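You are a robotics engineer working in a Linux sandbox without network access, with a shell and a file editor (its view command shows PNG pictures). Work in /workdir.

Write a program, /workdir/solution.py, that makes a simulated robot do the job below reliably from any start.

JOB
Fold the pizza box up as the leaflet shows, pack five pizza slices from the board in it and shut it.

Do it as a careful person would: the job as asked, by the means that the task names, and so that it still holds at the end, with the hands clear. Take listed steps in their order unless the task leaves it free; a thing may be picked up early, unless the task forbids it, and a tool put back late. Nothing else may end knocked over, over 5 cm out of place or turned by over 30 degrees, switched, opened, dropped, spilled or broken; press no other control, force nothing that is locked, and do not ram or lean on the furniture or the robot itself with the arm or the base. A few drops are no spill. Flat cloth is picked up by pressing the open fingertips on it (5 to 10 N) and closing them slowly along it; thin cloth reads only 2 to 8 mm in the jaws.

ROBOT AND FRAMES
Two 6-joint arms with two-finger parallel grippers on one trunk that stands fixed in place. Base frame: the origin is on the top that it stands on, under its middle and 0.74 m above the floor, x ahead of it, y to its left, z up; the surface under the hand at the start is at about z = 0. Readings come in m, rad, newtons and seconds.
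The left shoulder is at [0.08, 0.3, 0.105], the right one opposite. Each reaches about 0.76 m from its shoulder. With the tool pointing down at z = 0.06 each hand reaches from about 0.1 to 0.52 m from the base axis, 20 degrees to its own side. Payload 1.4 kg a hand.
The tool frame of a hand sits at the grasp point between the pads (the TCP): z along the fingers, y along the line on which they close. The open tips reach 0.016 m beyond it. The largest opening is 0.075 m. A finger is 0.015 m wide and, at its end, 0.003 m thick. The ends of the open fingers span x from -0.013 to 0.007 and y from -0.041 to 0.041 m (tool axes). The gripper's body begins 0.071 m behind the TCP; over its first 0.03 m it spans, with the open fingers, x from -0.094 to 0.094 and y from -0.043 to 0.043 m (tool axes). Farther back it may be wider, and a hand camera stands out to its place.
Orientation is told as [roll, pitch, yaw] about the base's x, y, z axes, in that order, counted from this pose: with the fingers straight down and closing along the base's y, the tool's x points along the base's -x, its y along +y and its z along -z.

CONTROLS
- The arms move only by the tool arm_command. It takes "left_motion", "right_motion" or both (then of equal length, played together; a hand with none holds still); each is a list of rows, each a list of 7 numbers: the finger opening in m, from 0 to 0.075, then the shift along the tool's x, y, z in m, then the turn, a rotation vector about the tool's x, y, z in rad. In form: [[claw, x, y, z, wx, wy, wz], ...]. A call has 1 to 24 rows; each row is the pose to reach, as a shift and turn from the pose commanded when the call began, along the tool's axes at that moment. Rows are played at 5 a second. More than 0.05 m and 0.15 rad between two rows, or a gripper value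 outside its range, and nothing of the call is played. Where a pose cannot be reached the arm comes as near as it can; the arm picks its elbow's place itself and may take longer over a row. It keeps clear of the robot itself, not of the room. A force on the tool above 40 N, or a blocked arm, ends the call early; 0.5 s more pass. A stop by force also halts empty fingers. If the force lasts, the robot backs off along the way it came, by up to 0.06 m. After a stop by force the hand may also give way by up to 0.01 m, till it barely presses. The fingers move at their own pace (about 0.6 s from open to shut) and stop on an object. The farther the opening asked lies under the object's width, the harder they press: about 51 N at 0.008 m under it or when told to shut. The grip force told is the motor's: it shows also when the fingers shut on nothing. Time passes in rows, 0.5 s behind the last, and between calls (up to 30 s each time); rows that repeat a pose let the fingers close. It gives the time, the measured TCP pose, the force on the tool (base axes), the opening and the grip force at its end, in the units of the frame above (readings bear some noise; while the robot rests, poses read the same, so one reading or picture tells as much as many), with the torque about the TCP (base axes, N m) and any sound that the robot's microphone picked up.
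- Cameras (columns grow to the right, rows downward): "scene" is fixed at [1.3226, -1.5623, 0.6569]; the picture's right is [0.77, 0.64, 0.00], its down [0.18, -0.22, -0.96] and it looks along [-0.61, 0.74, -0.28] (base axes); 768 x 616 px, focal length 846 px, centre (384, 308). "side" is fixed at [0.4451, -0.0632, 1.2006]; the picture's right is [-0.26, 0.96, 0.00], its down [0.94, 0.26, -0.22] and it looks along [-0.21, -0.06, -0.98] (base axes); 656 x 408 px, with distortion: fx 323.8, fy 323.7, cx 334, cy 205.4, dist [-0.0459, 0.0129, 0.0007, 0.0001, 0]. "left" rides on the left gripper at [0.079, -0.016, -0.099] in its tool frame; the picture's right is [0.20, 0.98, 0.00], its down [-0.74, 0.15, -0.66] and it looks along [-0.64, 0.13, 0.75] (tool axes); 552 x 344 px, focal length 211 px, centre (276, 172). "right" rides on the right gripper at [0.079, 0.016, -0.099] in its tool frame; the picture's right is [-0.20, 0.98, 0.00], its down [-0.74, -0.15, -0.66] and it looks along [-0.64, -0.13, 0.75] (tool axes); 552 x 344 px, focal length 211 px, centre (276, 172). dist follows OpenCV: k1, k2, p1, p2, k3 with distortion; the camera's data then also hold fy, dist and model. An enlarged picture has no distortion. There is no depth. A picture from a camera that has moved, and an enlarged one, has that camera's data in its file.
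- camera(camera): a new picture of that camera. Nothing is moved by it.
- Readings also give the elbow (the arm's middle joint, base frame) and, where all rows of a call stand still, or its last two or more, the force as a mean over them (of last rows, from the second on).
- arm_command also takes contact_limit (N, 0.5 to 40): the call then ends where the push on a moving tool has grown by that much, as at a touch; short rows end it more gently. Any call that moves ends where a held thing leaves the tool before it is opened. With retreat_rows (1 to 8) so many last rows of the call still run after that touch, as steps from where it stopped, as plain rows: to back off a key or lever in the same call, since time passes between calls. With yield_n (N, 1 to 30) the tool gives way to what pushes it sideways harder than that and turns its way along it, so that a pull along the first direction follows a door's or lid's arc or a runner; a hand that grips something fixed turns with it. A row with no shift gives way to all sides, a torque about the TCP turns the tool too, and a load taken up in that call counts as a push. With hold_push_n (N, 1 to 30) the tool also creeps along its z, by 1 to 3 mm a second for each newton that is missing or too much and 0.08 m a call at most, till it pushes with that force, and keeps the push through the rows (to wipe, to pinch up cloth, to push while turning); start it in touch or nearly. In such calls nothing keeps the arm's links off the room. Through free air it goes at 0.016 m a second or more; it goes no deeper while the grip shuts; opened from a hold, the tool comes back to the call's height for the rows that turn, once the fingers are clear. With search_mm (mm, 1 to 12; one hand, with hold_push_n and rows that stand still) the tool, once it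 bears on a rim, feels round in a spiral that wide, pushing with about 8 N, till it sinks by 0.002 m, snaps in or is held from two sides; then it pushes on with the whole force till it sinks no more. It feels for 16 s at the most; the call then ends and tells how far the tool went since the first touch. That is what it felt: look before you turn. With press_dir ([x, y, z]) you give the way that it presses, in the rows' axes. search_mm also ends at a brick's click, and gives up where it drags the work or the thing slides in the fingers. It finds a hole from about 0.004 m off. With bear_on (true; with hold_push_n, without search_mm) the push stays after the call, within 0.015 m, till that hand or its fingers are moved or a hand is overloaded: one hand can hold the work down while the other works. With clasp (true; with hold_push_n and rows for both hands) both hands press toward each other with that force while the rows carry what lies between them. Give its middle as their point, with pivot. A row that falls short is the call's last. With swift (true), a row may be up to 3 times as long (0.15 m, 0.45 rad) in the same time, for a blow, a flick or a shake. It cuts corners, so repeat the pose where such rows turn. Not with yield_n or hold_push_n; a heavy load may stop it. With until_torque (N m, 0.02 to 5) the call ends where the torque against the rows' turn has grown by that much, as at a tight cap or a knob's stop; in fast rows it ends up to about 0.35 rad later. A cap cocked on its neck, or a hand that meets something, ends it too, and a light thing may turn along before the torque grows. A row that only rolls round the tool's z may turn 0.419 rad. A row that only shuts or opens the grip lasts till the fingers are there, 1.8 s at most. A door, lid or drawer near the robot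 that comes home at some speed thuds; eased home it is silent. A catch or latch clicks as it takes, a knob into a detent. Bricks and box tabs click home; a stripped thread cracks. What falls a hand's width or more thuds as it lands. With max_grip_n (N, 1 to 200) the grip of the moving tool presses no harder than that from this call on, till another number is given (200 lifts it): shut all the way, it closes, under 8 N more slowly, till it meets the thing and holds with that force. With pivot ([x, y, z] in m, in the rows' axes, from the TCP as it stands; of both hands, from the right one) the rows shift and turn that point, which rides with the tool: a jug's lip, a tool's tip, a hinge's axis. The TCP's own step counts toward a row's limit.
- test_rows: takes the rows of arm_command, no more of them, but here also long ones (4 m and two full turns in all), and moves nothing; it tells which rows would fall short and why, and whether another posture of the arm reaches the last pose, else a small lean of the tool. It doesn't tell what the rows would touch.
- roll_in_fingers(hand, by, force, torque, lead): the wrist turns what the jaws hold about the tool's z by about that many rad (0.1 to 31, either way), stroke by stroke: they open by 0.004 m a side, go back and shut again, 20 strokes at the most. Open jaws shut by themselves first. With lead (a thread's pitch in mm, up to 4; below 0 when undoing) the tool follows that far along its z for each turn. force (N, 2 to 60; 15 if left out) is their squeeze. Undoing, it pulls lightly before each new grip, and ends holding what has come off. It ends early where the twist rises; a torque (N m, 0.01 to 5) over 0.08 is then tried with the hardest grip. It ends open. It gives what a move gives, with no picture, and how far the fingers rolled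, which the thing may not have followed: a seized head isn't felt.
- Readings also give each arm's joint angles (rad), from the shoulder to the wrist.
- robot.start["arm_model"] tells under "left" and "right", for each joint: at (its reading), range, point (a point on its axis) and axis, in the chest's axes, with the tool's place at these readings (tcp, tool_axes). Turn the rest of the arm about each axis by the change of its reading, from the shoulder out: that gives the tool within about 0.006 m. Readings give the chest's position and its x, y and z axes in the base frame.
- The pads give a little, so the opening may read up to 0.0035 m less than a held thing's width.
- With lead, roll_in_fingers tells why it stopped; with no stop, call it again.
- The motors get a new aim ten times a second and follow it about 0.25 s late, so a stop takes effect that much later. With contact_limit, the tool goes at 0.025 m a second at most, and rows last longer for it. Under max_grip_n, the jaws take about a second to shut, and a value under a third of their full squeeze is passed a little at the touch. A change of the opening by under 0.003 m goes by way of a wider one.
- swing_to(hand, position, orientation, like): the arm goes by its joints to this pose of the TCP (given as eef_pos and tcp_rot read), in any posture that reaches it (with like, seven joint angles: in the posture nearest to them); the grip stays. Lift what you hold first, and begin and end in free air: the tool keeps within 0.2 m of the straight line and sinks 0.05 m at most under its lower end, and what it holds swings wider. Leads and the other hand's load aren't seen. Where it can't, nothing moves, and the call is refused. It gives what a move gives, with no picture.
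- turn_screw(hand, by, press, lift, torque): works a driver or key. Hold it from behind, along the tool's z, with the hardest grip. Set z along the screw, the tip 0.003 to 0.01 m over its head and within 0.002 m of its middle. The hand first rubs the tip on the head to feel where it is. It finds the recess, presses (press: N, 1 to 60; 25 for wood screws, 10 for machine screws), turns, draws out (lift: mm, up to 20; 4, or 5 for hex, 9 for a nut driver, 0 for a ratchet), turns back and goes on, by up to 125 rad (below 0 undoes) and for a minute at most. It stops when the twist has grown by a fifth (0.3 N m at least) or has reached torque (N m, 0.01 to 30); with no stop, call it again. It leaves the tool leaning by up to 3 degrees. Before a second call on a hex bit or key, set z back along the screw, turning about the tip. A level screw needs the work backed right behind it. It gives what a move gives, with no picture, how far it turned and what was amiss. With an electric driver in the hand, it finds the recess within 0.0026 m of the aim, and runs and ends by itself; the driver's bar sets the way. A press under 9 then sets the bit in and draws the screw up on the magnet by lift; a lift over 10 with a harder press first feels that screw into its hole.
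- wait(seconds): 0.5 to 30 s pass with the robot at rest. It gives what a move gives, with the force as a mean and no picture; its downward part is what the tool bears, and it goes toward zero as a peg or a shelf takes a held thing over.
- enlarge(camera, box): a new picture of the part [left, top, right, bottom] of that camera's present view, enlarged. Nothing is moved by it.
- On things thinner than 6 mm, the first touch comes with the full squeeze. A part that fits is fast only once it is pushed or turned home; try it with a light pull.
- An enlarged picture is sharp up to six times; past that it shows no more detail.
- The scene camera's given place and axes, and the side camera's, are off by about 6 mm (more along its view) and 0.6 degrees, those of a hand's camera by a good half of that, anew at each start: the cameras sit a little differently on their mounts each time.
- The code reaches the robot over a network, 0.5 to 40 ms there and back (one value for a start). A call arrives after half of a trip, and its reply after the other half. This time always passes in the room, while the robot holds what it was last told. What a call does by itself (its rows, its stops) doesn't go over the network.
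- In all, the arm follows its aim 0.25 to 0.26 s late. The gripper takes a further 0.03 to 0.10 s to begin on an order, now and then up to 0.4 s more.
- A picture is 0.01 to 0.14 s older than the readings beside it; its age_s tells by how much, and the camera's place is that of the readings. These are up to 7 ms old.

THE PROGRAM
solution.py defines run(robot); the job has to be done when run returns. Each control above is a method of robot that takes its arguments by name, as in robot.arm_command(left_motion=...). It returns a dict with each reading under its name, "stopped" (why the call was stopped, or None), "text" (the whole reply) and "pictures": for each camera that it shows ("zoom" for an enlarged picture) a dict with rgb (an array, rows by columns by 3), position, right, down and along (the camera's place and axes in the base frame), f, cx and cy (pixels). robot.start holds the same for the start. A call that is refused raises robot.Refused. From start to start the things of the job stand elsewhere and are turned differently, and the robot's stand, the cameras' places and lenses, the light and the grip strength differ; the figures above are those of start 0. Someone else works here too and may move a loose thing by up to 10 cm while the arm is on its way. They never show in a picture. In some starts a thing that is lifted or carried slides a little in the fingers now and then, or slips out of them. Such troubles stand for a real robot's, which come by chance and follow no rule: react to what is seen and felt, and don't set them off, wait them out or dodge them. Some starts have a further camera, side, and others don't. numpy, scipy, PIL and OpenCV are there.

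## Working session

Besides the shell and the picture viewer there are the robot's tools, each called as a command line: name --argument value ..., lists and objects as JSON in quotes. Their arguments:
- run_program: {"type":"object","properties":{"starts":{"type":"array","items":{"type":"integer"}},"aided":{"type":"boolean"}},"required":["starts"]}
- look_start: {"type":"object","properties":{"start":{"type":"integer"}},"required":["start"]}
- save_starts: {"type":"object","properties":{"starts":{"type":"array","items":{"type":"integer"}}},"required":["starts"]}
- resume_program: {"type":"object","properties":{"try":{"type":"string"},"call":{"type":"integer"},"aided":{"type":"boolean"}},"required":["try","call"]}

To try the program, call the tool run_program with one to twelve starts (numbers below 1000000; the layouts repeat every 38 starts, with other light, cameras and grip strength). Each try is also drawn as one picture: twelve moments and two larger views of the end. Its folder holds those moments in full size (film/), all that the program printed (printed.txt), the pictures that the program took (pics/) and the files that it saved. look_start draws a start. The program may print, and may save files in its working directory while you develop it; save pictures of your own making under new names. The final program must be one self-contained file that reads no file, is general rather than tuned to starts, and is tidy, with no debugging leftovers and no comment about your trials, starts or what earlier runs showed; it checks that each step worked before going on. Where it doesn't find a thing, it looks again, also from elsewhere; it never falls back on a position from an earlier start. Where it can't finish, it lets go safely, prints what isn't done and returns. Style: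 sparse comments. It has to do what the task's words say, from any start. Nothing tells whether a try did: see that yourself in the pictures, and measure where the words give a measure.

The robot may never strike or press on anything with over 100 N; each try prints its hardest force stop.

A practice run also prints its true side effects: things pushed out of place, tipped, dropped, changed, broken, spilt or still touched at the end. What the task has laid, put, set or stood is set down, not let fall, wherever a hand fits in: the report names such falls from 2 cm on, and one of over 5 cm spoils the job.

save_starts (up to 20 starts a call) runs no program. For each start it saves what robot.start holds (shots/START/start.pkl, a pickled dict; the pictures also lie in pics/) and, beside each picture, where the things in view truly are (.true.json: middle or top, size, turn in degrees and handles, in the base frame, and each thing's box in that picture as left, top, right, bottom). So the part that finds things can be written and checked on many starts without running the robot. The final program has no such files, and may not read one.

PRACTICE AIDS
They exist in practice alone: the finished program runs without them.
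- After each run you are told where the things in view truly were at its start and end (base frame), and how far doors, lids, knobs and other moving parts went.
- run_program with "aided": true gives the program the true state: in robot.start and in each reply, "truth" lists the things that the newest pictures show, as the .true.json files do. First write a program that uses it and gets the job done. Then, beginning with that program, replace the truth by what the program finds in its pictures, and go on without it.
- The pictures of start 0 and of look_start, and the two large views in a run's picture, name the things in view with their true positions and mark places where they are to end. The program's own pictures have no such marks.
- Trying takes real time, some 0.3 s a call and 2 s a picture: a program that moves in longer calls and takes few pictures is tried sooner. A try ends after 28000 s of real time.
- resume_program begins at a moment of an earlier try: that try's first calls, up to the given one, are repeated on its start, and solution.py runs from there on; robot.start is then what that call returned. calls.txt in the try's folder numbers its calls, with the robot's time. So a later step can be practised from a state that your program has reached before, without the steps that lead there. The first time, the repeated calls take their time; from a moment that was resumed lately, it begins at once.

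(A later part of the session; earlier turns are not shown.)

```bash
cd /workdir; cat src/jobs.py src/dev.py src/e18.py src/dbg.py
```

```text
OPT = {}


BASE_SPOTS = [(u, v) for u in (-0.045, 0, 0.04) for v in (-0.07, 0, 0.07)]
FLAT_SPOTS = BASE_SPOTS + [(u, v) for u in (-0.18, -0.105, 0.105, 0.155) for v in (-0.06, 0, 0.06)]


def crease_ways(make, name, *options):
    return lambda: [make(name, s, flip, *args) for s in PLACES[kind(name)] for flip in (1, -1) for args in options]


def pry_ways(name, now):
    return crease_ways(lever, name, *[(now, dip) for dip in ((3.3, 2.4, 4.2) if now < 4 else (3.3,))])


def ear_ways(name, side, now, top):
    return lambda: [tuck(name, flip, pitch, side, now, top) for flip in (1, -1) for pitch in (0, 20, -20)]


def front_ways(make, tilts, *args):
    return lambda: [make(s, flip, *args, tilt) for s in PLACES['inner'] for flip in (1, -1) for tilt in tilts]


def slice_ways(berth, picks):
    return lambda: [lay_slice(berth, pitch, flip, hands) for pitch in PITCHES for flip in (1, -1)
                    for hands in [[hand for hand in HANDS if (hand, pitch) in picks]] if hands]


def lid_ways(now):
    return lambda: [raise_lid(wing, flip, now, top, pitches) for wing in ('wing+', 'wing-') for flip, top, pitches in (
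        (1, 85, (0, 45)), (1, 85, (20, 45)), (1, 65, (0, 25)), (1, 65, (-15, 25)), (1, 65, (20, 25)), (-1, 65, (0, 50)), (-1, 65, (20, 50)))]


def shut_ways(now):
    return lambda: [shut_lid(s, flip, now, tilts, lean) for s in (0, 0.05, -0.05) for flip in (1, -1) for tilts in ((25, 25), (25, 0), (12, 0))
                    for lean in (0, 25)]


def coming_jobs(angles, picks=()):
    """What is left to do, in the leaflet's order, with the angles that each job is expected to meet."""
    a, jobs = dict(angles), []

    def add(name, rank, make, busy, hold=None, **after):
        jobs.append(Job(name, rank, a, after, make, busy, hold))
        a.update(after)

    def raise_panel(name, rank, busy, enough, top):
        if a[name] < OPT.get('pried', 24):
            add(('pry', name), rank, pry_ways(name, a[name]), busy, **{name: 38})
        if a[name] < enough:
            add(('press', name), rank, crease_ways(press_over, name, *[(a[name], top, roll) for roll in (32, 40, 48)]), busy, **{name: 85})

    if a['front'] < 80 or a['rim'] + a['inner'] < 165:
        wall = ['front', 'rim', 'inner', 'ear+', 'ear-']
        for s in '+-':
            if max(a['ear' + s], a['heel' + s]) < 25:
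                raise_panel('side' + s, 0, [n + s for n in ('side', 'ear', 'heel')], *OPT.get('side', (75, 172)))
        for name in ('ear+', 'ear-', 'heel+', 'heel-'):
            busy = [n + name[-1] for n in ('side', kind(name))]
            enough, top = OPT.get(kind(name), {'ear': (66, 158), 'heel': (84, 170)}[kind(name)])
            if a[name] < enough:
                add(('tuck', name), 1, ear_ways(name, a['side' + name[-1]], a[name], top + 5 * (a[name] > 60)), busy, FLAT_SPOTS, **{name: 87})
        if a['front'] < 26:
            if a['front'] < 5 and a['rim'] + a['inner'] < OPT.get('curl', 17):
                add(('pry', 'inner'), 2, pry_ways('inner', a['rim'] + a['inner']), wall[:3], rim=22)
            add(('raise', 'front'), 3, front_ways(raise_front, (30, 20), a['front'], a['rim'] + a['inner']), wall, BASE_SPOTS, front=38, rim=25)
        add(('lock', 'front'), 3, front_ways(lock_front, (20, 8), a['front'], a['rim'] + a['inner']), wall, 'side',
            **dict.fromkeys(wall + ['side+', 'side-'], 90))
    if a['lid'] < 30:
        for name in ('wing+', 'wing-'):
            raise_panel(name, 4, [name], *OPT.get('wing', (74, 170)))
        raise_panel('flap', 4, ['flap'], *OPT.get('flap', (70, 165)))
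    top = ['back', 'lid', 'flap', 'wing+', 'wing-']
    if a['back'] + a['lid'] < 12:
        add(('raise', 'lid'), 5, lid_ways(a['back'] + a['lid']), top, BASE_SPOTS, back=25)
    for berth, pick in enumerate(picks, len(BERTHS) - len(picks)):
        jobs.append(Job((f'pack{berth}', 'slice'), 6, a, {}, slice_ways(berth, pick), picks=pick))
    if a['back'] + a['lid'] < 172:
        add(('shut', 'lid'), 7, shut_ways(a['back'] + a['lid']), top + ['front', 'rim', 'inner'], 'wall', back=90, lid=90)
    return jobs


def ready_jobs(jobs):
    first = {}
    for job in jobs:
        if job.rank == jobs[0].rank:
            first.setdefault(job.name[1], job)
    return list(first.values())


import pickle, time
T0 = time.time()
LOG = open('log.txt', 'w')
np.set_printoptions(suppress=True, precision=1, linewidth=200)
SHORT = {'front wall': 'front', 'wall top': 'rim', 'inner wall': 'inner', 'back wall': 'back', 'lid': 'lid', 'lid flap': 'flap',
         'left side': 'side-', 'right side': 'side+', 'left front ear': 'ear-', 'right front ear': 'ear+',
         'left back ear': 'heel-', 'right back ear': 'heel+', 'left lid wing': 'wing-', 'right lid wing': 'wing+'}
TRUTH = dict(folds={}, seen=set(), box=None, slices=[], board=None)
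RECORD = []
OFF = np.zeros(3)


def log(*a):
    print(*a, file=LOG, flush=True)


def note(reply):
    if not reply.get('truth'):
        return
    TRUTH['seen'] = set()
    TRUTH['slices'] = []
    for t in reply['truth']:
        n = t['name'].replace('pizza box ', '')
        if n in SHORT:
            TRUTH['folds'][SHORT[n]] = t['now']; TRUTH['seen'].add(SHORT[n])
        elif n == 'pizza box':
            TRUTH['box'] = t
        elif n == 'pizza slice':
            TRUTH['slices'].append(t)
        elif n == 'board':
            TRUTH['board'] = t


_call = Rig.call


COUNT = [0]
SAID = set()


def _logged(self, name, **args):
    r = _call(self, name, **args)
    COUNT[0] += 1
    note(r)
    if 'left_eef_pos' in r:
        RECORD.append(dict(name=name, args=args, reply={k: v for k, v in r.items() if k not in ('pictures', 'text')}))
    if r.get('stopped'):
        log('   stopped:', r['stopped'][:110])
    for line in r['text'].split('\n'):
        if line.strip() and not line.startswith(('time', 'left_', 'right_', 'chest', 'truth', 'left joints allow', 'right joints allow')) and name not in ('camera', 'enlarge') and line[:40] not in SAID:
            log('   TEXT', line[:250])
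            if 'short' not in line and 'sound' not in line and 'click' not in line:
                SAID.add(line[:40])
    return r


Rig.call = _logged


def true_box():
    b = TRUTH['box']
    return flat_pose(b['centre'][0], b['centre'][1], rad(b['yaw'] - 90))


def show(g, h, tag=''):
    b = TRUTH['box']
    T = g.tool(h); B = g.world.box()
    w = g.now[h + '_width']
    tips = [apply(inv(B) @ T, (0, s * w / 2, TIP)) * 1000 for s in (1, -1)]
    e = np.degrees(rotvec(T[:3, :3] @ g.aim[h].T[:3, :3].T))
    ang = ' '.join(f"{k}={v:.0f}" for k, v in sorted(TRUTH['folds'].items()) if abs(v - SHOWN.get(k, 0)) > 1.5)
    SHOWN.update({k: v for k, v in TRUTH['folds'].items() if abs(v - SHOWN.get(k, 0)) > 1.5})
    f = lambda a: ','.join(f'{x:.0f}' for x in a)
    box = f" box={f(vec(*b['centre']) * 1000)} {b['yaw'] - 90:.0f} t{b['tilt']}" if b else ''
    log(f"{tag} {h[0]} tip={f((tips[0] + tips[1]) / 2)} w={w * 1000:.0f} e={f(e)} F={f(g.now[h + '_force'])} g={g.now[h + '_gripper_force']:.0f}" + (box if box != SHOWN.get('box') else '') + ' ' + ang)
    SHOWN['box'] = box


SHOWN = {}


def true_site():
    b = TRUTH['board'] or dict(centre=np.mean([t['centre'] for t in TRUTH['slices']], 0), yaw=TRUTH['slices'][0]['yaw'])
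    return Site(np.eye(4), vec(1, 1), flat_pose(*b['centre'][:2], rad(b['yaw'])), [true_slice(t) for t in TRUTH['slices']])


def true_slice(t):
    return pose(vec(*t['centre']) - 0.01 * Z, turn(Z, rad(t['yaw'])))


def true_check_box(self, hand):
    w = self.world
    view = self.view(hand)
    before = w.x.copy()
    w.loosen(0.003, 0.015)
    share = w.fit([view])
    b = TRUTH['box']
    err = w.x[:2] - b['centre'][:2] - OFF[:2]
    log('   check', round(share, 2), 'moved', (w.x[:2] - before[:2]) * 1e3, 'err', err * 1e3)
    if np.linalg.norm(err) > 0.012:
        log('   BAD CHECK')
        w.put_box(shifted(true_box(), OFF))
        if np.linalg.norm(w.x[:2] - before[:2]) > 0.015:
            raise Snag('box moved')
    return w.box()


def true_check_slice(self, hand, piece):
    self.view(hand)
    t = min(TRUTH['slices'], key=lambda t: np.linalg.norm(t['centre'][:2] - piece[:2, 3]))
    d = np.linalg.norm(t['centre'][:2] - piece[:2, 3])
    if d > 0.015:
        self.view('scene', piece[:3, 3], 0.3)
        raise Snag(f'slice moved {d:.3f}')
    return shifted(piece, vec(*(t['centre'][:2] - piece[:2, 3]) + OFF[:2], 0))


Hands.check_box, Hands.check_slice = true_check_box, true_check_slice


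def true_angles():
    return {n: TRUTH['folds'].get(n, 0.0) for n in FOLDS}


VIEWS = []
_view = Rig.view


def _kept(self, camera, around=None, half=0.3):
    v = _view(self, camera, around, half)
    VIEWS.append(dict(camera=camera, jpg=cv2.imencode('.jpg', v.rgb, [cv2.IMWRITE_JPEG_QUALITY, 96, cv2.IMWRITE_JPEG_SAMPLING_FACTOR, cv2.IMWRITE_JPEG_SAMPLING_FACTOR_444])[1], f=v.f, centre=v.centre, told=v.told, call=COUNT[0], job=getattr(self, 'job_name', None),
                      reply={k: a for k, a in self.now.items() if k not in ('pictures', 'text')}, x=self.world.x.copy(), P=self.world.P.copy(),
                      truth=pickle.loads(pickle.dumps(TRUTH))))
    return v


Rig.view = _kept


def dump(g):
    pickle.dump(_plain(dict(views=VIEWS, record=RECORD, start=dict(g.robot.start))), open('rec.pkl', 'wb'))
    log(f'real {time.time() - T0:.0f} sim {g.now["time"]:.0f} cpu {time.process_time():.0f}')


def variant(tag, options):
    import os
    for i in range(99):
        try:
            os.close(os.open(f'/tmp/variant_{tag}_{i}', os.O_CREAT | os.O_EXCL))
            break
        except FileExistsError:
            pass
    OPT.update(options[i % len(options)])
    log('variant', i, OPT, os.getcwd())


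def true_look(g, h):
    w = g.world
    view = g.view(h)
    g.view('scene', w.box()[:3, 3] + 0.03 * Z, 0.3)
    if OPT.get('side_view') and 'side' in g.fixed:
        g.view('side', w.box()[:3, 3] + 0.03 * Z, 0.3)
    b = true_box()
    if np.linalg.norm(b[:2, 3] + OFF[:2] - w.x[:2]) > 0.012 or abs(wrap(yaw_of(b) - w.x[2])) > 0.07:
        w.put_box(shifted(b, OFF))
    w.loosen(0.008, 0.04)
    for k, v in true_angles().items():
        w.assume(w.index(k), rad(v), 0.04 if abs(v) > 1 else 0)
    share = w.fit([view])
    b = TRUTH['box']
    if np.linalg.norm(w.x[:2] - b['centre'][:2] - OFF[:2]) > 0.012:
        log('   BAD FIT', (w.x[:2] - b['centre'][:2]) * 1e3)
        w.put_box(shifted(true_box(), OFF))
    ang = ' '.join(f"{k}={v:.0f}" for k, v in sorted(TRUTH['folds'].items()) if abs(v - SHOWN.get(k, 0)) > 1.5)
    SHOWN.update(TRUTH['folds'])
    log('   fit', round(share, 2), 'err', (w.x[:2] - b['centre'][:2] - OFF[:2]) * 1e3, round(deg(wrap(w.x[2] - rad(b['yaw'] - 90))), 1), ' tip= ' + ang)


def true_slices(g):
    g.view('side', g.site.board[:3, 3], 0.6)
    g.site.board = true_site().board
    B = inv(true_box())
    g.site.slices = [true_slice(t) for t in TRUTH['slices'] if np.abs(apply(B, t['centre'])[:2] / (0.09, 0.135)).max() > 1]
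    log('   slices', len(g.site.slices), [(*(apply(B, t['centre']) * 1e3).round().tolist(), round(t['yaw'] - TRUTH['box']['yaw']) % 180) for t in TRUTH['slices']
                      if np.abs(apply(B, t['centre'])[:2] / (0.09, 0.135)).max() <= 1])


_play = Hands.play


def _shown(self, hand, move, box):
    _play(self, hand, move, box)
    show(self, hand, ' ')
    if SNAP and self.job_name[0] in SNAP:
        self.view('scene', box[:3, 3] + 0.04 * Z, 0.25)


Hands.play = _shown
_take = Hands.take_hold


def _taken(self, hand, *a):
    _take(self, hand, *a)
    show(self, hand, '  hold')


Hands.take_hold = _taken
SNAP = set()
SKIP = set()
TRIED = []


def work(g, until=None, most=40):
    h, snags, picks = 'right', 0, None
    for _ in range(most):
        key = [p.tobytes() for p in g.site.slices]
        if not picks or picks[0] != key:
            picks = key, [] if OPT.get('empty') else [g.picks(p) for p in g.site.slices]
        jobs = [j for j in coming_jobs(true_angles(), picks[1]) if j.name not in SKIP]
        if not jobs or jobs[0].name == until or (jobs[0].rank > 3 and true_angles()['inner'] + true_angles()['rim'] < 160):
            return
        if any(n[0] == 'pry' for n in SKIP):
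            log('GIVE UP')
            return
        if g.now['time'] > OPT.get('limit', 1250):
            log('OUT OF TIME')
            return
        t = time.process_time()
        ready = ready_jobs(jobs)
        choice = g.choose(ready)
        try:
            if choice:
                job, h = choice[:2]
                g.job_name = job.name
                TRIED.append(job.name)
                if TRIED.count(job.name) >= {'lock': 2, 'press': 2, 'shut': 3, 'raise': 4, 'tuck': 2}.get(job.name[0], 7):
                    SKIP.add(job.name)
                log(f'# {job.name} {h} cost {choice[2].cost:.1f} call {COUNT[0]} t={g.now["time"]:.0f} cpu {time.process_time() - t:.1f}')
                g.perform(*choice)
                if job.name == ('raise', 'lid'):
                    TRUTH['folds'].update(back=deg(g.world.fold('back')), lid=0)
            else:
                g.job_name = ('drag', 'box')
                h = g.relocate(jobs, ready)
                log(f'# drag {h}', g.world.x[:3] * [1e3, 1e3, 57.3], f'cpu {time.process_time() - t:.1f}')
        except Snag as e:
            log('SNAG', e)
            snags += 1
            g.tries[g.job_name] += 1
            if 'no place' in str(e):
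                SKIP.add(ready[0].name)
            if snags > 6:
                return
            g.view('scene', g.world.box()[:3, 3] + 0.03 * Z, 0.25)
            g.recover()
        true_look(g, h)
        if choice and job.name[0] in ('pry', 'press', 'tuck'):
            names = ['rim', 'inner'] if job.name[1] == 'inner' else [job.name[1]]
            if sum(true_angles()[n] - job.angles[n] for n in names) < 2.5:
                g.tries[job.name] += 1
        if jobs[0].rank in (5, 6):
            true_slices(g)


def _plain(o):
    if isinstance(o, dict):
        return {k: _plain(v) for k, v in o.items()}
    if isinstance(o, (list, tuple)):
        return (list if isinstance(o, list) else tuple)(_plain(v) for v in o)
    return o


def run(robot):
    note(robot.start)
    variant('e24', [dict(), dict(wing=(60, 130), flap=(55, 125), side=(78, 176), side_view=1), dict(wing=(70, 150), flap=(66, 145), ear=(66, 150), spare=0.003),
                    dict(side=(80, 172), heel=(84, 175), stay=60, side_view=1)])
    g = Packer(robot)
    w = g.world
    g.site = Site(np.eye(4), vec(1, 1), flat_pose(9, 9, 0), [])
    g.job_name = ('survey', '')
    try:
        views = [View(c, p, robot.start) for c, p in robot.start['pictures'].items()]
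        g.survey()
        g.view('side')
        g.site = true_site()
        g.site.table, g.site.half = find_table(w, views, g.site.board)
        w.put_box(true_box())
        g.job_name = ('calibrate', '')
        for h in sorted(HANDS, key=lambda h: np.linalg.norm(w.chain[h].base - w.x[:2])):
            for v in g.calibration_views(h):
                log('cal', h, round(w.fit([v]), 2), (w.x[:2] - true_box()[:2, 3]) * 1e3, w.x[w.part[h]][:3] * 1e3)
        SNAP.update(['shut', 'pack4'])
        work(g, None, 70)
    finally:
        dump(g)


def draw(w, view, name):
    im = view.rgb.copy()
    if view.hidden is not None:
        im[..., 1] = np.where(view.hidden > 0, np.minimum(255, im[..., 1].astype(int) + 25), im[..., 1])
    m = w.marks(view)
    for p, c in zip(m['uv'], m['cut']):
        cv2.circle(im, (int(round(p[0] * 4)), int(round(p[1] * 4))), 4, (0, 0, 255) if c else (255, 0, 0), -1, shift=2)
    cv2.imwrite(name, im[..., ::-1])
```

```bash
cd /workdir; cat src/card.py src/rig.py src/packer.py src/site.py src/sight.py
```

```text
# The blank in its own frame, in mm: x runs from the lid to the front wall, y across, z up.
THICK = 0.003


def _mirror(half):
    return half + [(x, -y) for x, y in reversed(half)]


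def _panels():
    rows = [
        ('base', None, (0, 0), Z, _mirror([(-79, 126.5), (79, 126.5)])),
        ('front', 'base', (79, 0), -Y, _mirror([(79, 127.9), (128.1, 127.9)])),
        ('rim', 'front', (128.1, 0), -Y, _mirror([(128.1, 123.7), (134.8, 123.7)])),
        ('inner', 'rim', (134.8, 0), -Y, _mirror([(134.8, 123.7), (181.8, 120.5), (181.8, 87.3), (184.9, 85.3),
                                                  (184.9, 54.7), (181.8, 52.7)])),
        ('back', 'base', (-79, 0), Y, _mirror([(-128.2, 126.7), (-79, 126.7)])),
        ('lid', 'back', (-128.2, 0), Y, _mirror([(-276.2, 122.5), (-128.2, 122.5)])),
        ('flap', 'lid', (-276.2, 0), Y, _mirror([(-317.5, 104.5), (-276.2, 116.5)])),
    ]
    for s, t in ((1, '+'), (-1, '-')):
        for name, parent, (x, y), axis, outline in [
            ('side', 'base', (0, 126.5), s * X, [(-76.4, 126.5), (-76.4, 175.7), (76.4, 175.7), (76.4, 126.5)]),
            ('ear', 'side' + t, (75.8, 0), -Y, [(75.8, 130.6), (75.8, 173.9), (115.4, 173.9), (135.5, 163.9), (135.5, 130.6)]),
            ('heel', 'side' + t, (-75.8, 0), Y, [(-132.2, 130.6), (-132.2, 163.9), (-112.4, 173.9), (-75.8, 173.9), (-75.8, 130.6)]),
            ('wing', 'lid', (0, 122.2), s * X, [(-269.5, 122.2), (-260, 163.3), (-180, 163.3), (-162.3, 154.6), (-145.8, 141.7),
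                                                (-136, 130.5), (-134.3, 122.2)]),
        ]:
            rows.append((name + t, parent, (x, s * y), axis, [(a, s * b) for a, b in outline][::s]))
    return {name: dict(parent=parent, point=vec(x / 1000, y / 1000, THICK / 2), axis=axis, outline=np.array(outline) / 1000)
            for name, parent, (x, y), axis, outline in rows}


PANELS = _panels()
NAMES = list(PANELS)
FOLDS = NAMES[1:]
SLOTS = [np.array([(70, 51.8 * s), (74.8, 51.8 * s), (74.8, 88.6 * s), (70, 88.6 * s)])[::s] / 1000 for s in (1, -1)]


def panel_frames(folds):
    """Where each panel's flat coordinates lie in the box frame, for these fold angles (rad)."""
    out = {'base': np.eye(4)}
    for name in FOLDS:
        p = PANELS[name]
        out[name] = out[p['parent']] @ about(p['point'], p['axis'], folds.get(name, 0.0))
    return out


def inside(outline, xy):
    a, b = outline, np.roll(outline, -1, 0)
    x, y = xy[:, :1], xy[:, 1:2]
    rise = np.where(b[:, 1] == a[:, 1], 1e-12, b[:, 1] - a[:, 1])
    cross = ((a[:, 1] > y) != (b[:, 1] > y)) & (x < a[:, 0] + (y - a[:, 1]) * (b[:, 0] - a[:, 0]) / rise)
    return cross.sum(1) % 2 == 1


def _edge_marks(step=0.005):
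    """Points along all cuts and creases: panel, place, outward normal, and the fold that a crease belongs to."""
    marks = []
    for i, (name, p) in enumerate(PANELS.items()):
        others = [n for n in FOLDS if n == name or PANELS[n]['parent'] == name]
        for outline in [p['outline']] + (SLOTS if name == 'base' else []):
            for a, b in zip(outline, np.roll(outline, -1, 0)):
                length = np.linalg.norm(b - a)
                normal = vec(a[1] - b[1], b[0] - a[0]) / length
                n = round(length / step)
                for k in range(n):
                    m = a + (b - a) * (k + 0.5) / n
                    fold = -1
                    for o in others:
                        q = PANELS[o]
                        near = abs(np.cross(q['axis'], vec(*m, 0) - q['point'])[2]) < 0.001
                        partner = PANELS[q['parent'] if o == name else o]['outline']
                        if near and inside(partner, (m + 0.0015 * normal)[None])[0]:
                            fold = FOLDS.index(o)
                    marks.append((i, *m, *normal, fold))
    marks = np.array(marks)
    return marks[:, 0].astype(int), marks[:, 1:3], marks[:, 3:5], marks[:, 5].astype(int)


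MARK_PANEL, MARK_XY, MARK_NORMAL, MARK_FOLD = _edge_marks()


STIFFNESS = vec(200, 220, 220, 13.2, 11, 10)
OPEN = 0.075


class Snag(Exception):
    """A move that did not go as planned."""


def other(hand):
    return HANDS[1 - HANDS.index(hand)]


def tip_pose(point, R, side=0.0):
    """The tool pose that puts the fingertips' middle (or the spot `side` along the tool's y) at the point."""
    return pose(point - R @ vec(0, side, TIP), R)


class Step:
    """One aim of a hand: true tool pose, opening asked, a force to exert at a point, and the opening expected."""

    def __init__(self, T, jaw, force=(0, 0, 0), at=None, span=None):
        self.T, self.jaw, self.span = T, jaw, jaw if span is None else span
        self.at = apply(T, (0, 0, TIP)) if at is None else at
        self.wrench = np.r_[force, np.cross(self.at - T[:3, 3], force)]

    def placed(self, frame):
        return Step(frame @ self.T, self.jaw, frame[:3, :3] @ self.wrench[:3], apply(frame, self.at), self.span)


class Rig:
    """Moves the hands in true coordinates, allowing for the arms' errors and softness."""

    def __init__(self, robot):
        self.robot, self.now = robot, robot.start
        self.lenses = {name: View(name, picture, None) for name, picture in robot.start['pictures'].items()}
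        self.fixed = [name for name in self.lenses if name not in HANDS]
        self.world = World(robot.start)
        self.command, self.aim, self.synced = {}, {}, {}
        self.carrying, self.clicks = None, 0
        for hand in HANDS:
            self.rebase(hand, min(OPEN, self.now[hand + '_width']))

    def call(self, name, **args):
        reply = getattr(self.robot, name)(**args)
        if 'left_eef_pos' in reply:
            self.clicks += sum(line.count('click') for line in reply['text'].splitlines() if line.startswith('heard'))
            self.now = dict(reply, clicks=self.clicks)
        return reply

    def tool(self, hand):
        return self.world.tool(hand, self.now)

    def width(self, hand):
        return self.now[hand + '_width']

    def posture(self, hand, T=None):
        return self.world.chain[hand].joints([self.aim[hand].T if T is None else T])[0][0]

    def balls(self, hand):
        return arm_balls(self.world.chain[hand], self.posture(hand), self.width(hand))

    def rebase(self, hand, jaw):
        self.command[hand], self.aim[hand], self.synced[hand] = read_pose(self.now, hand), Step(self.tool(hand), jaw), False

    def motor_poses(self, hand, steps):
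        chain = self.world.chain[hand]
        out = []
        for step, q in zip(steps, self.world.motor_joints(hand, [s.T for s in steps])):
            if step.wrench.any():
                q = q + chain.jacobian(q).T @ step.wrench / STIFFNESS
            out.append(chain.forward(np.clip(q, chain.range[:, 0] + 0.03, chain.range[:, 1] - 0.03)))
        return out

    def between(self, hand, steps, pace, twist):
        """Fills in rows between the steps, so that none is longer than pace (m) and twist (rad)."""
        out, a = [], self.aim[hand]
        for b in steps:
            jaw = a.jaw if abs(b.jaw - a.jaw) < 0.0032 and b.jaw > 0 else b.jaw
            d, angle = gap(a.T, b.T)
            n = max(1, math.ceil(max(d / pace, angle / twist, np.abs(b.wrench - a.wrench)[:3].max() / 5) - 0.01))
            for s in np.arange(1, n + 1) / n:
                out.append(Step(blend(a.T, b.T, s), jaw))
                out[-1].wrench = a.wrench + s * (b.wrench - a.wrench)
            a = out[-1]
        return out

    def move(self, hand, *steps, pace=0.03, twist=0.145, rest=0, **options):
        rows = self.between(hand, steps, pace, twist)
        rows += rows[-1:] * rest
        todo = list(zip(self.motor_poses(hand, rows), rows))
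        while todo:
            part, last = [], self.command[hand]
            while todo and len(part) < 24:
                T, row = todo[0]
                d, angle = gap(last, T)
                n = math.ceil(max(d / 0.049, angle / 0.149))
                last = blend(last, T, 1 / n) if n > 1 else todo.pop(0)[0]
                part.append((last, row))
            shifts = [inv(self.command[hand]) @ T for T, _ in part]
            motion = [[float(np.clip(row.jaw, 0, OPEN)), *D[:3, 3].tolist(), *rotvec(D[:3, :3]).tolist()]
                      for D, (_, row) in zip(shifts, part)]
            reply = self.call('arm_command', **{hand + '_motion': motion}, **options)
            self.command[hand], self.aim[hand] = part[-1]
            slip = re.search(r'row (\d+).*held thing left', reply['stopped'] or '')
            if slip and self.carrying != hand:
                todo = part[int(slip[1]):] + todo
                self.command = {h: read_pose(self.now, h) for h in HANDS}
            elif reply['stopped'] or any('out of reach' in key for key in reply):
                for h in HANDS if reply['stopped'] else [hand]:
                    self.rebase(h, self.aim[h].jaw)
                raise Snag(reply['stopped'] or 'out of reach')

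    def swing(self, hand, T):
        M = self.motor_poses(hand, [Step(T, 0)])[0]
        like = np.insert(self.posture(hand, M), 2, 0).tolist()
        orientation = Rotation.from_matrix(M[:3, :3] @ DOWN).as_euler('xyz').tolist()
        try:
            reply = self.call('swing_to', hand=hand, position=M[:3, 3].tolist(), orientation=orientation, like=like)
        except self.robot.Refused:
            return
        if reply['stopped']:
            self.rebase(hand, self.aim[hand].jaw)
            raise Snag(reply['stopped'])
        self.command[hand], self.aim[hand], self.synced[hand] = M, Step(T, self.aim[hand].jaw), True

    def feel(self, hand, step, spot, height, stay=0):
        """Touches down with this spot of the tool on something of known height. Gives the error that remains."""
        self.move(hand, Step(shifted(step.T, 0.006 * Z), step.jaw), rest=1)
        free = self.now[hand + '_force'][2]
        for dz in np.arange(0, -0.022, -0.003):
            self.move(hand, Step(shifted(step.T, dz * Z), step.jaw, -7 * Z), pace=0.004, rest=1)
            push = self.now[hand + '_force'][2] - free
            if push > 3.5:
                break
        else:
            raise Snag('nothing under the finger')
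        height -= 0.00015 * push
        self.world.felt(hand, self.now, spot, height, 0.0007)
        here = self.tool(hand)
        self.aim[hand] = Step(here, step.jaw, -7 * Z)
        for force in (10, 14, 18, 22):
            if self.now[hand + '_force'][2] - free < stay:
                self.move(hand, Step(here, step.jaw, -force * Z), rest=1)
        return apply(here, spot)[2] - height

    def view(self, camera, around=None, half=0.3):
        if around is None:
            return View(camera, self.call('camera', camera=camera)['pictures'][camera], self.now)
        whole = self.lenses[camera]
        centre, depth = whole.project(self.world.eye(whole), np.asarray(around, float))
        size = np.minimum(whole.size, whole.size / whole.size[0] * 2 * half * whole.f / depth)
        corner = np.clip(centre - size / 2, 0, whole.size - size)
        box = [int(a) for a in (*corner, *(corner + size))]
        return View(camera, self.call('enlarge', camera=camera, box=box)['pictures']['zoom'], self.now)


EYE, GAZE = vec(0.079, 0, -0.099), vec(-0.31, 0, 0.95)
SIGHTS = [(roll, turn(Y, -rad(lean)) @ turn(X, rad(side)) @ turn(Z, rad(roll)) @ DOWN)
          for roll in range(-100, 101, 25) for lean in (-15, 0, 12, 24, 36) for side in (-20, 0, 20)]


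class Packer(Hands):
    """Looks, decides what is to do next, does it, and looks again."""

    def peer(self, hand, target, distance, roll=0, tilt=20):
        """Takes the hand's camera to where it sees the target past the fingers, and gives its picture, or None."""
        w, chain = self.world, self.world.chain[hand]
        facing = turn(Z, math.atan2(*(target[:2] - chain.base)[::-1]))
        options = [(abs(r - roll) / 60 + abs(deg(math.acos(-(R @ GAZE)[2])) - tilt) / 40 + 3 * (k - 1),
                    pose(target - facing @ R @ (k * distance * GAZE + EYE), facing @ R)) for r, R in SIGHTS for k in (1, 1.25, 1.5)]
        cost, Ts = (np.array(a) for a in zip(*options))
        q, room = w.reach(hand, Ts)
        things = Space([TABLE_SLAB] + card_slabs(w.box(), w.folds()) + self.site.slabs(), POST_BALLS)
        for i in [i for i in np.argsort(cost) if room[i] > 0.15][:25]:
            balls = arm_balls(chain, q[i], OPEN)
            free = things.clearance(balls)
            if free.min() > 0.003 and free[:len(HAND_BALLS)].min() > 0.03:
                self.make_room(other(hand), balls)
                if self.route(hand, Step(Ts[i], OPEN)):
                    self.travel(hand, Step(Ts[i], OPEN))
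                    return self.view(hand)

    def survey(self):
        views = [self.view(camera, (0.3, y, 0), 0.4) for camera in self.fixed for y in (0.22, -0.22)]
        for hand, s in zip(HANDS, (1, -1)):
            views += [self.peer(hand, vec(x, s * y, 0), 0.38, s * roll, 30) for x, y, roll in ((0.4, 0.5, 50), (0.42, 0.24, 0), (0.3, 0.05, -75))]
        return [view for view in views if view]

    def calibration_views(self, hand):
        box, base = self.world.box(), self.world.chain[hand].base
        spots = apply(box, [(u, v, 0) for u in (-0.13, 0.08) for v in (-0.09, 0.09)])
        spots = spots[np.argsort(np.abs(np.linalg.norm(spots[:, :2] - base, axis=1) - 0.3))]
        for spot, roll, tilt in zip(spots[[0, 1, 0, 2]], (0, 75, -75, 0), (20, 25, 25, 42)):
            view = self.peer(hand, spot, 0.21, roll, tilt)
            if view:
                yield view

    def recover(self):
        """Opens both hands and backs them off the work."""
        for hand in sorted(HANDS, key=lambda h: h == self.holding):
            T, jaw = self.tool(hand), min(OPEN, self.width(hand) + 0.02)
            if self.space(hand).clearance(self.balls(hand))[:FINGERS].min() < 0.012:
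                self.rebase(hand, jaw)
                with contextlib.suppress(Snag):
                    self.move(hand, Step(T, jaw), Step(T, jaw), Step(shifted(T, -0.035 * T[:3, 2] + 0.025 * Z), jaw), max_grip_n=200)
        self.holding = self.carrying = None


BOARD = vec(0.1175, 0.15, 0.012)
FEET = [(flat_pose(0.06, y, 0), vec(0.042, 0.102, 0.05)) for y in (0.3, -0.3)] + [(np.eye(4), vec(0.055, 0.055, 0.07))]
SLICE = vec(0.021, 0.0525, 0.02)


def outside(frame, half, xy):
    """The distance of points from a rectangle on the table; below zero inside it."""
    d = np.abs((xy[..., :2] - frame[:2, 3]) @ frame[:2, :2]) - half[:2]
    return np.linalg.norm(np.maximum(d, 0), axis=-1) + np.minimum(d.max(-1), 0)


class Site:
    """The table and what stands on it besides the box."""

    def __init__(self, table, half, board, slices):
        self.table, self.half, self.board, self.slices = table, half, board, slices

    def slabs(self):
        return [(self.board, BOARD * (-1, -1, 0), BOARD)] + [(T, SLICE * (-1, -1, 0), SLICE) for T in self.slices] + [
            (foot, half * (-1, -1, 0), half) for foot, half in FEET[:2]]

    def support(self, xy):
        return -outside(self.table, self.half, xy)

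    def room(self, xy, height):
        """The free distance around points of the card that are at this height."""
        free = outside(self.board, BOARD, xy) if height < 0.05 else np.ones(len(xy))
        behind = xy[:, 0] - 0.08 + np.maximum(0, 0.42 - np.abs(xy[:, 1]))
        free = np.minimum(free, behind)
        if height > 0.0045:
            for foot, half in FEET:
                free = np.minimum(free, outside(foot, half, xy))
        return free


class Plan:
    """A level raster in a frame's x and y, onto which pictures are laid."""

    def __init__(self, frame, low, high, cell, height=0.0):
        self.frame, self.low, self.cell = frame, vec(*low), cell
        self.xy = np.stack(np.meshgrid(*[np.arange(a, b + cell / 2, cell) for a, b in zip(low, high)], indexing='ij'), -1)
        self.points = apply(frame, np.insert(self.xy, 2, height, 2))

    def lay(self, world, view):
        """The log colours of the cells, and which of them are in sight."""
        uv, depth = view.project(world.eye(view), self.points)
        colour = view.sample(view.log, uv)
        seen = ~np.isnan(colour[..., 0]) & (depth > 0.04) & (view.sample(world.robot_mask(view), uv, 1) == 0)
        return np.nan_to_num(colour, nan=4.0), seen


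def warmth(colour):
    return colour[..., 0] - colour[..., 2]


def find_table(world, views, board):
    """The rectangle around the robot that is as grey as its top, with the warmer floor outside."""
    plan = Plan(np.eye(4), (-1, -1), (1, 1), 0.008)
    votes, count = np.zeros((2, *plan.xy.shape[:2]))
    near = (np.linalg.norm(plan.xy - (0.1, 0), axis=2) < 0.5)
    for view in views:
        colour, seen = plan.lay(world, view)
        seen &= (np.linalg.norm(plan.xy, axis=2) < 0.9) & (plan.xy[..., 0] > -0.1) & (outside(board, BOARD, plan.xy) > 0.02)
        if (seen & near).sum() > 50:
            warm = ndimage.median_filter(warmth(colour), 3)
            grey = min(0.25, np.percentile(warm[seen & near], 30))
            weight = seen * (0.4 if view.camera == 'scene' else 1)
            votes, count = votes + weight * np.clip((grey + 0.17 - warm) / 0.1, -1, 1), count + weight
    votes = votes / (count + 0.3) + 0.5 * (outside(board, BOARD, plan.xy) < 0.02)
    middle, best = len(votes) // 2, (-np.inf,)
    for yaw in np.radians(np.arange(-45, 45, 1.5)):
        at = (plan.xy @ turn(Z, yaw)[:2, :2].T - plan.low) / plan.cell
        turned = ndimage.map_coordinates(votes, np.moveaxis(at, 2, 0), order=1)
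        edges = np.array([[middle - 12, middle + 12]] * 2)
        for axis in (1, 0) * 3:
            sums = np.cumsum(np.moveaxis(turned, axis, 0)[:, slice(*edges[1 - axis])].sum(1) + 0.01)
            edges[axis] = np.argmin(sums[:middle - 10]) + 1, middle + 11 + np.argmax(sums[middle + 10:])
        best = max(best, (turned[slice(*edges[0]), slice(*edges[1])].sum(), yaw, (edges - 0.5) * plan.cell - 1), key=lambda b: b[0])
    _, yaw, edges = best
    return flat_pose(0, 0, yaw) @ pose((*edges.mean(1), 0)), np.diff(edges)[:, 0] / 2
```

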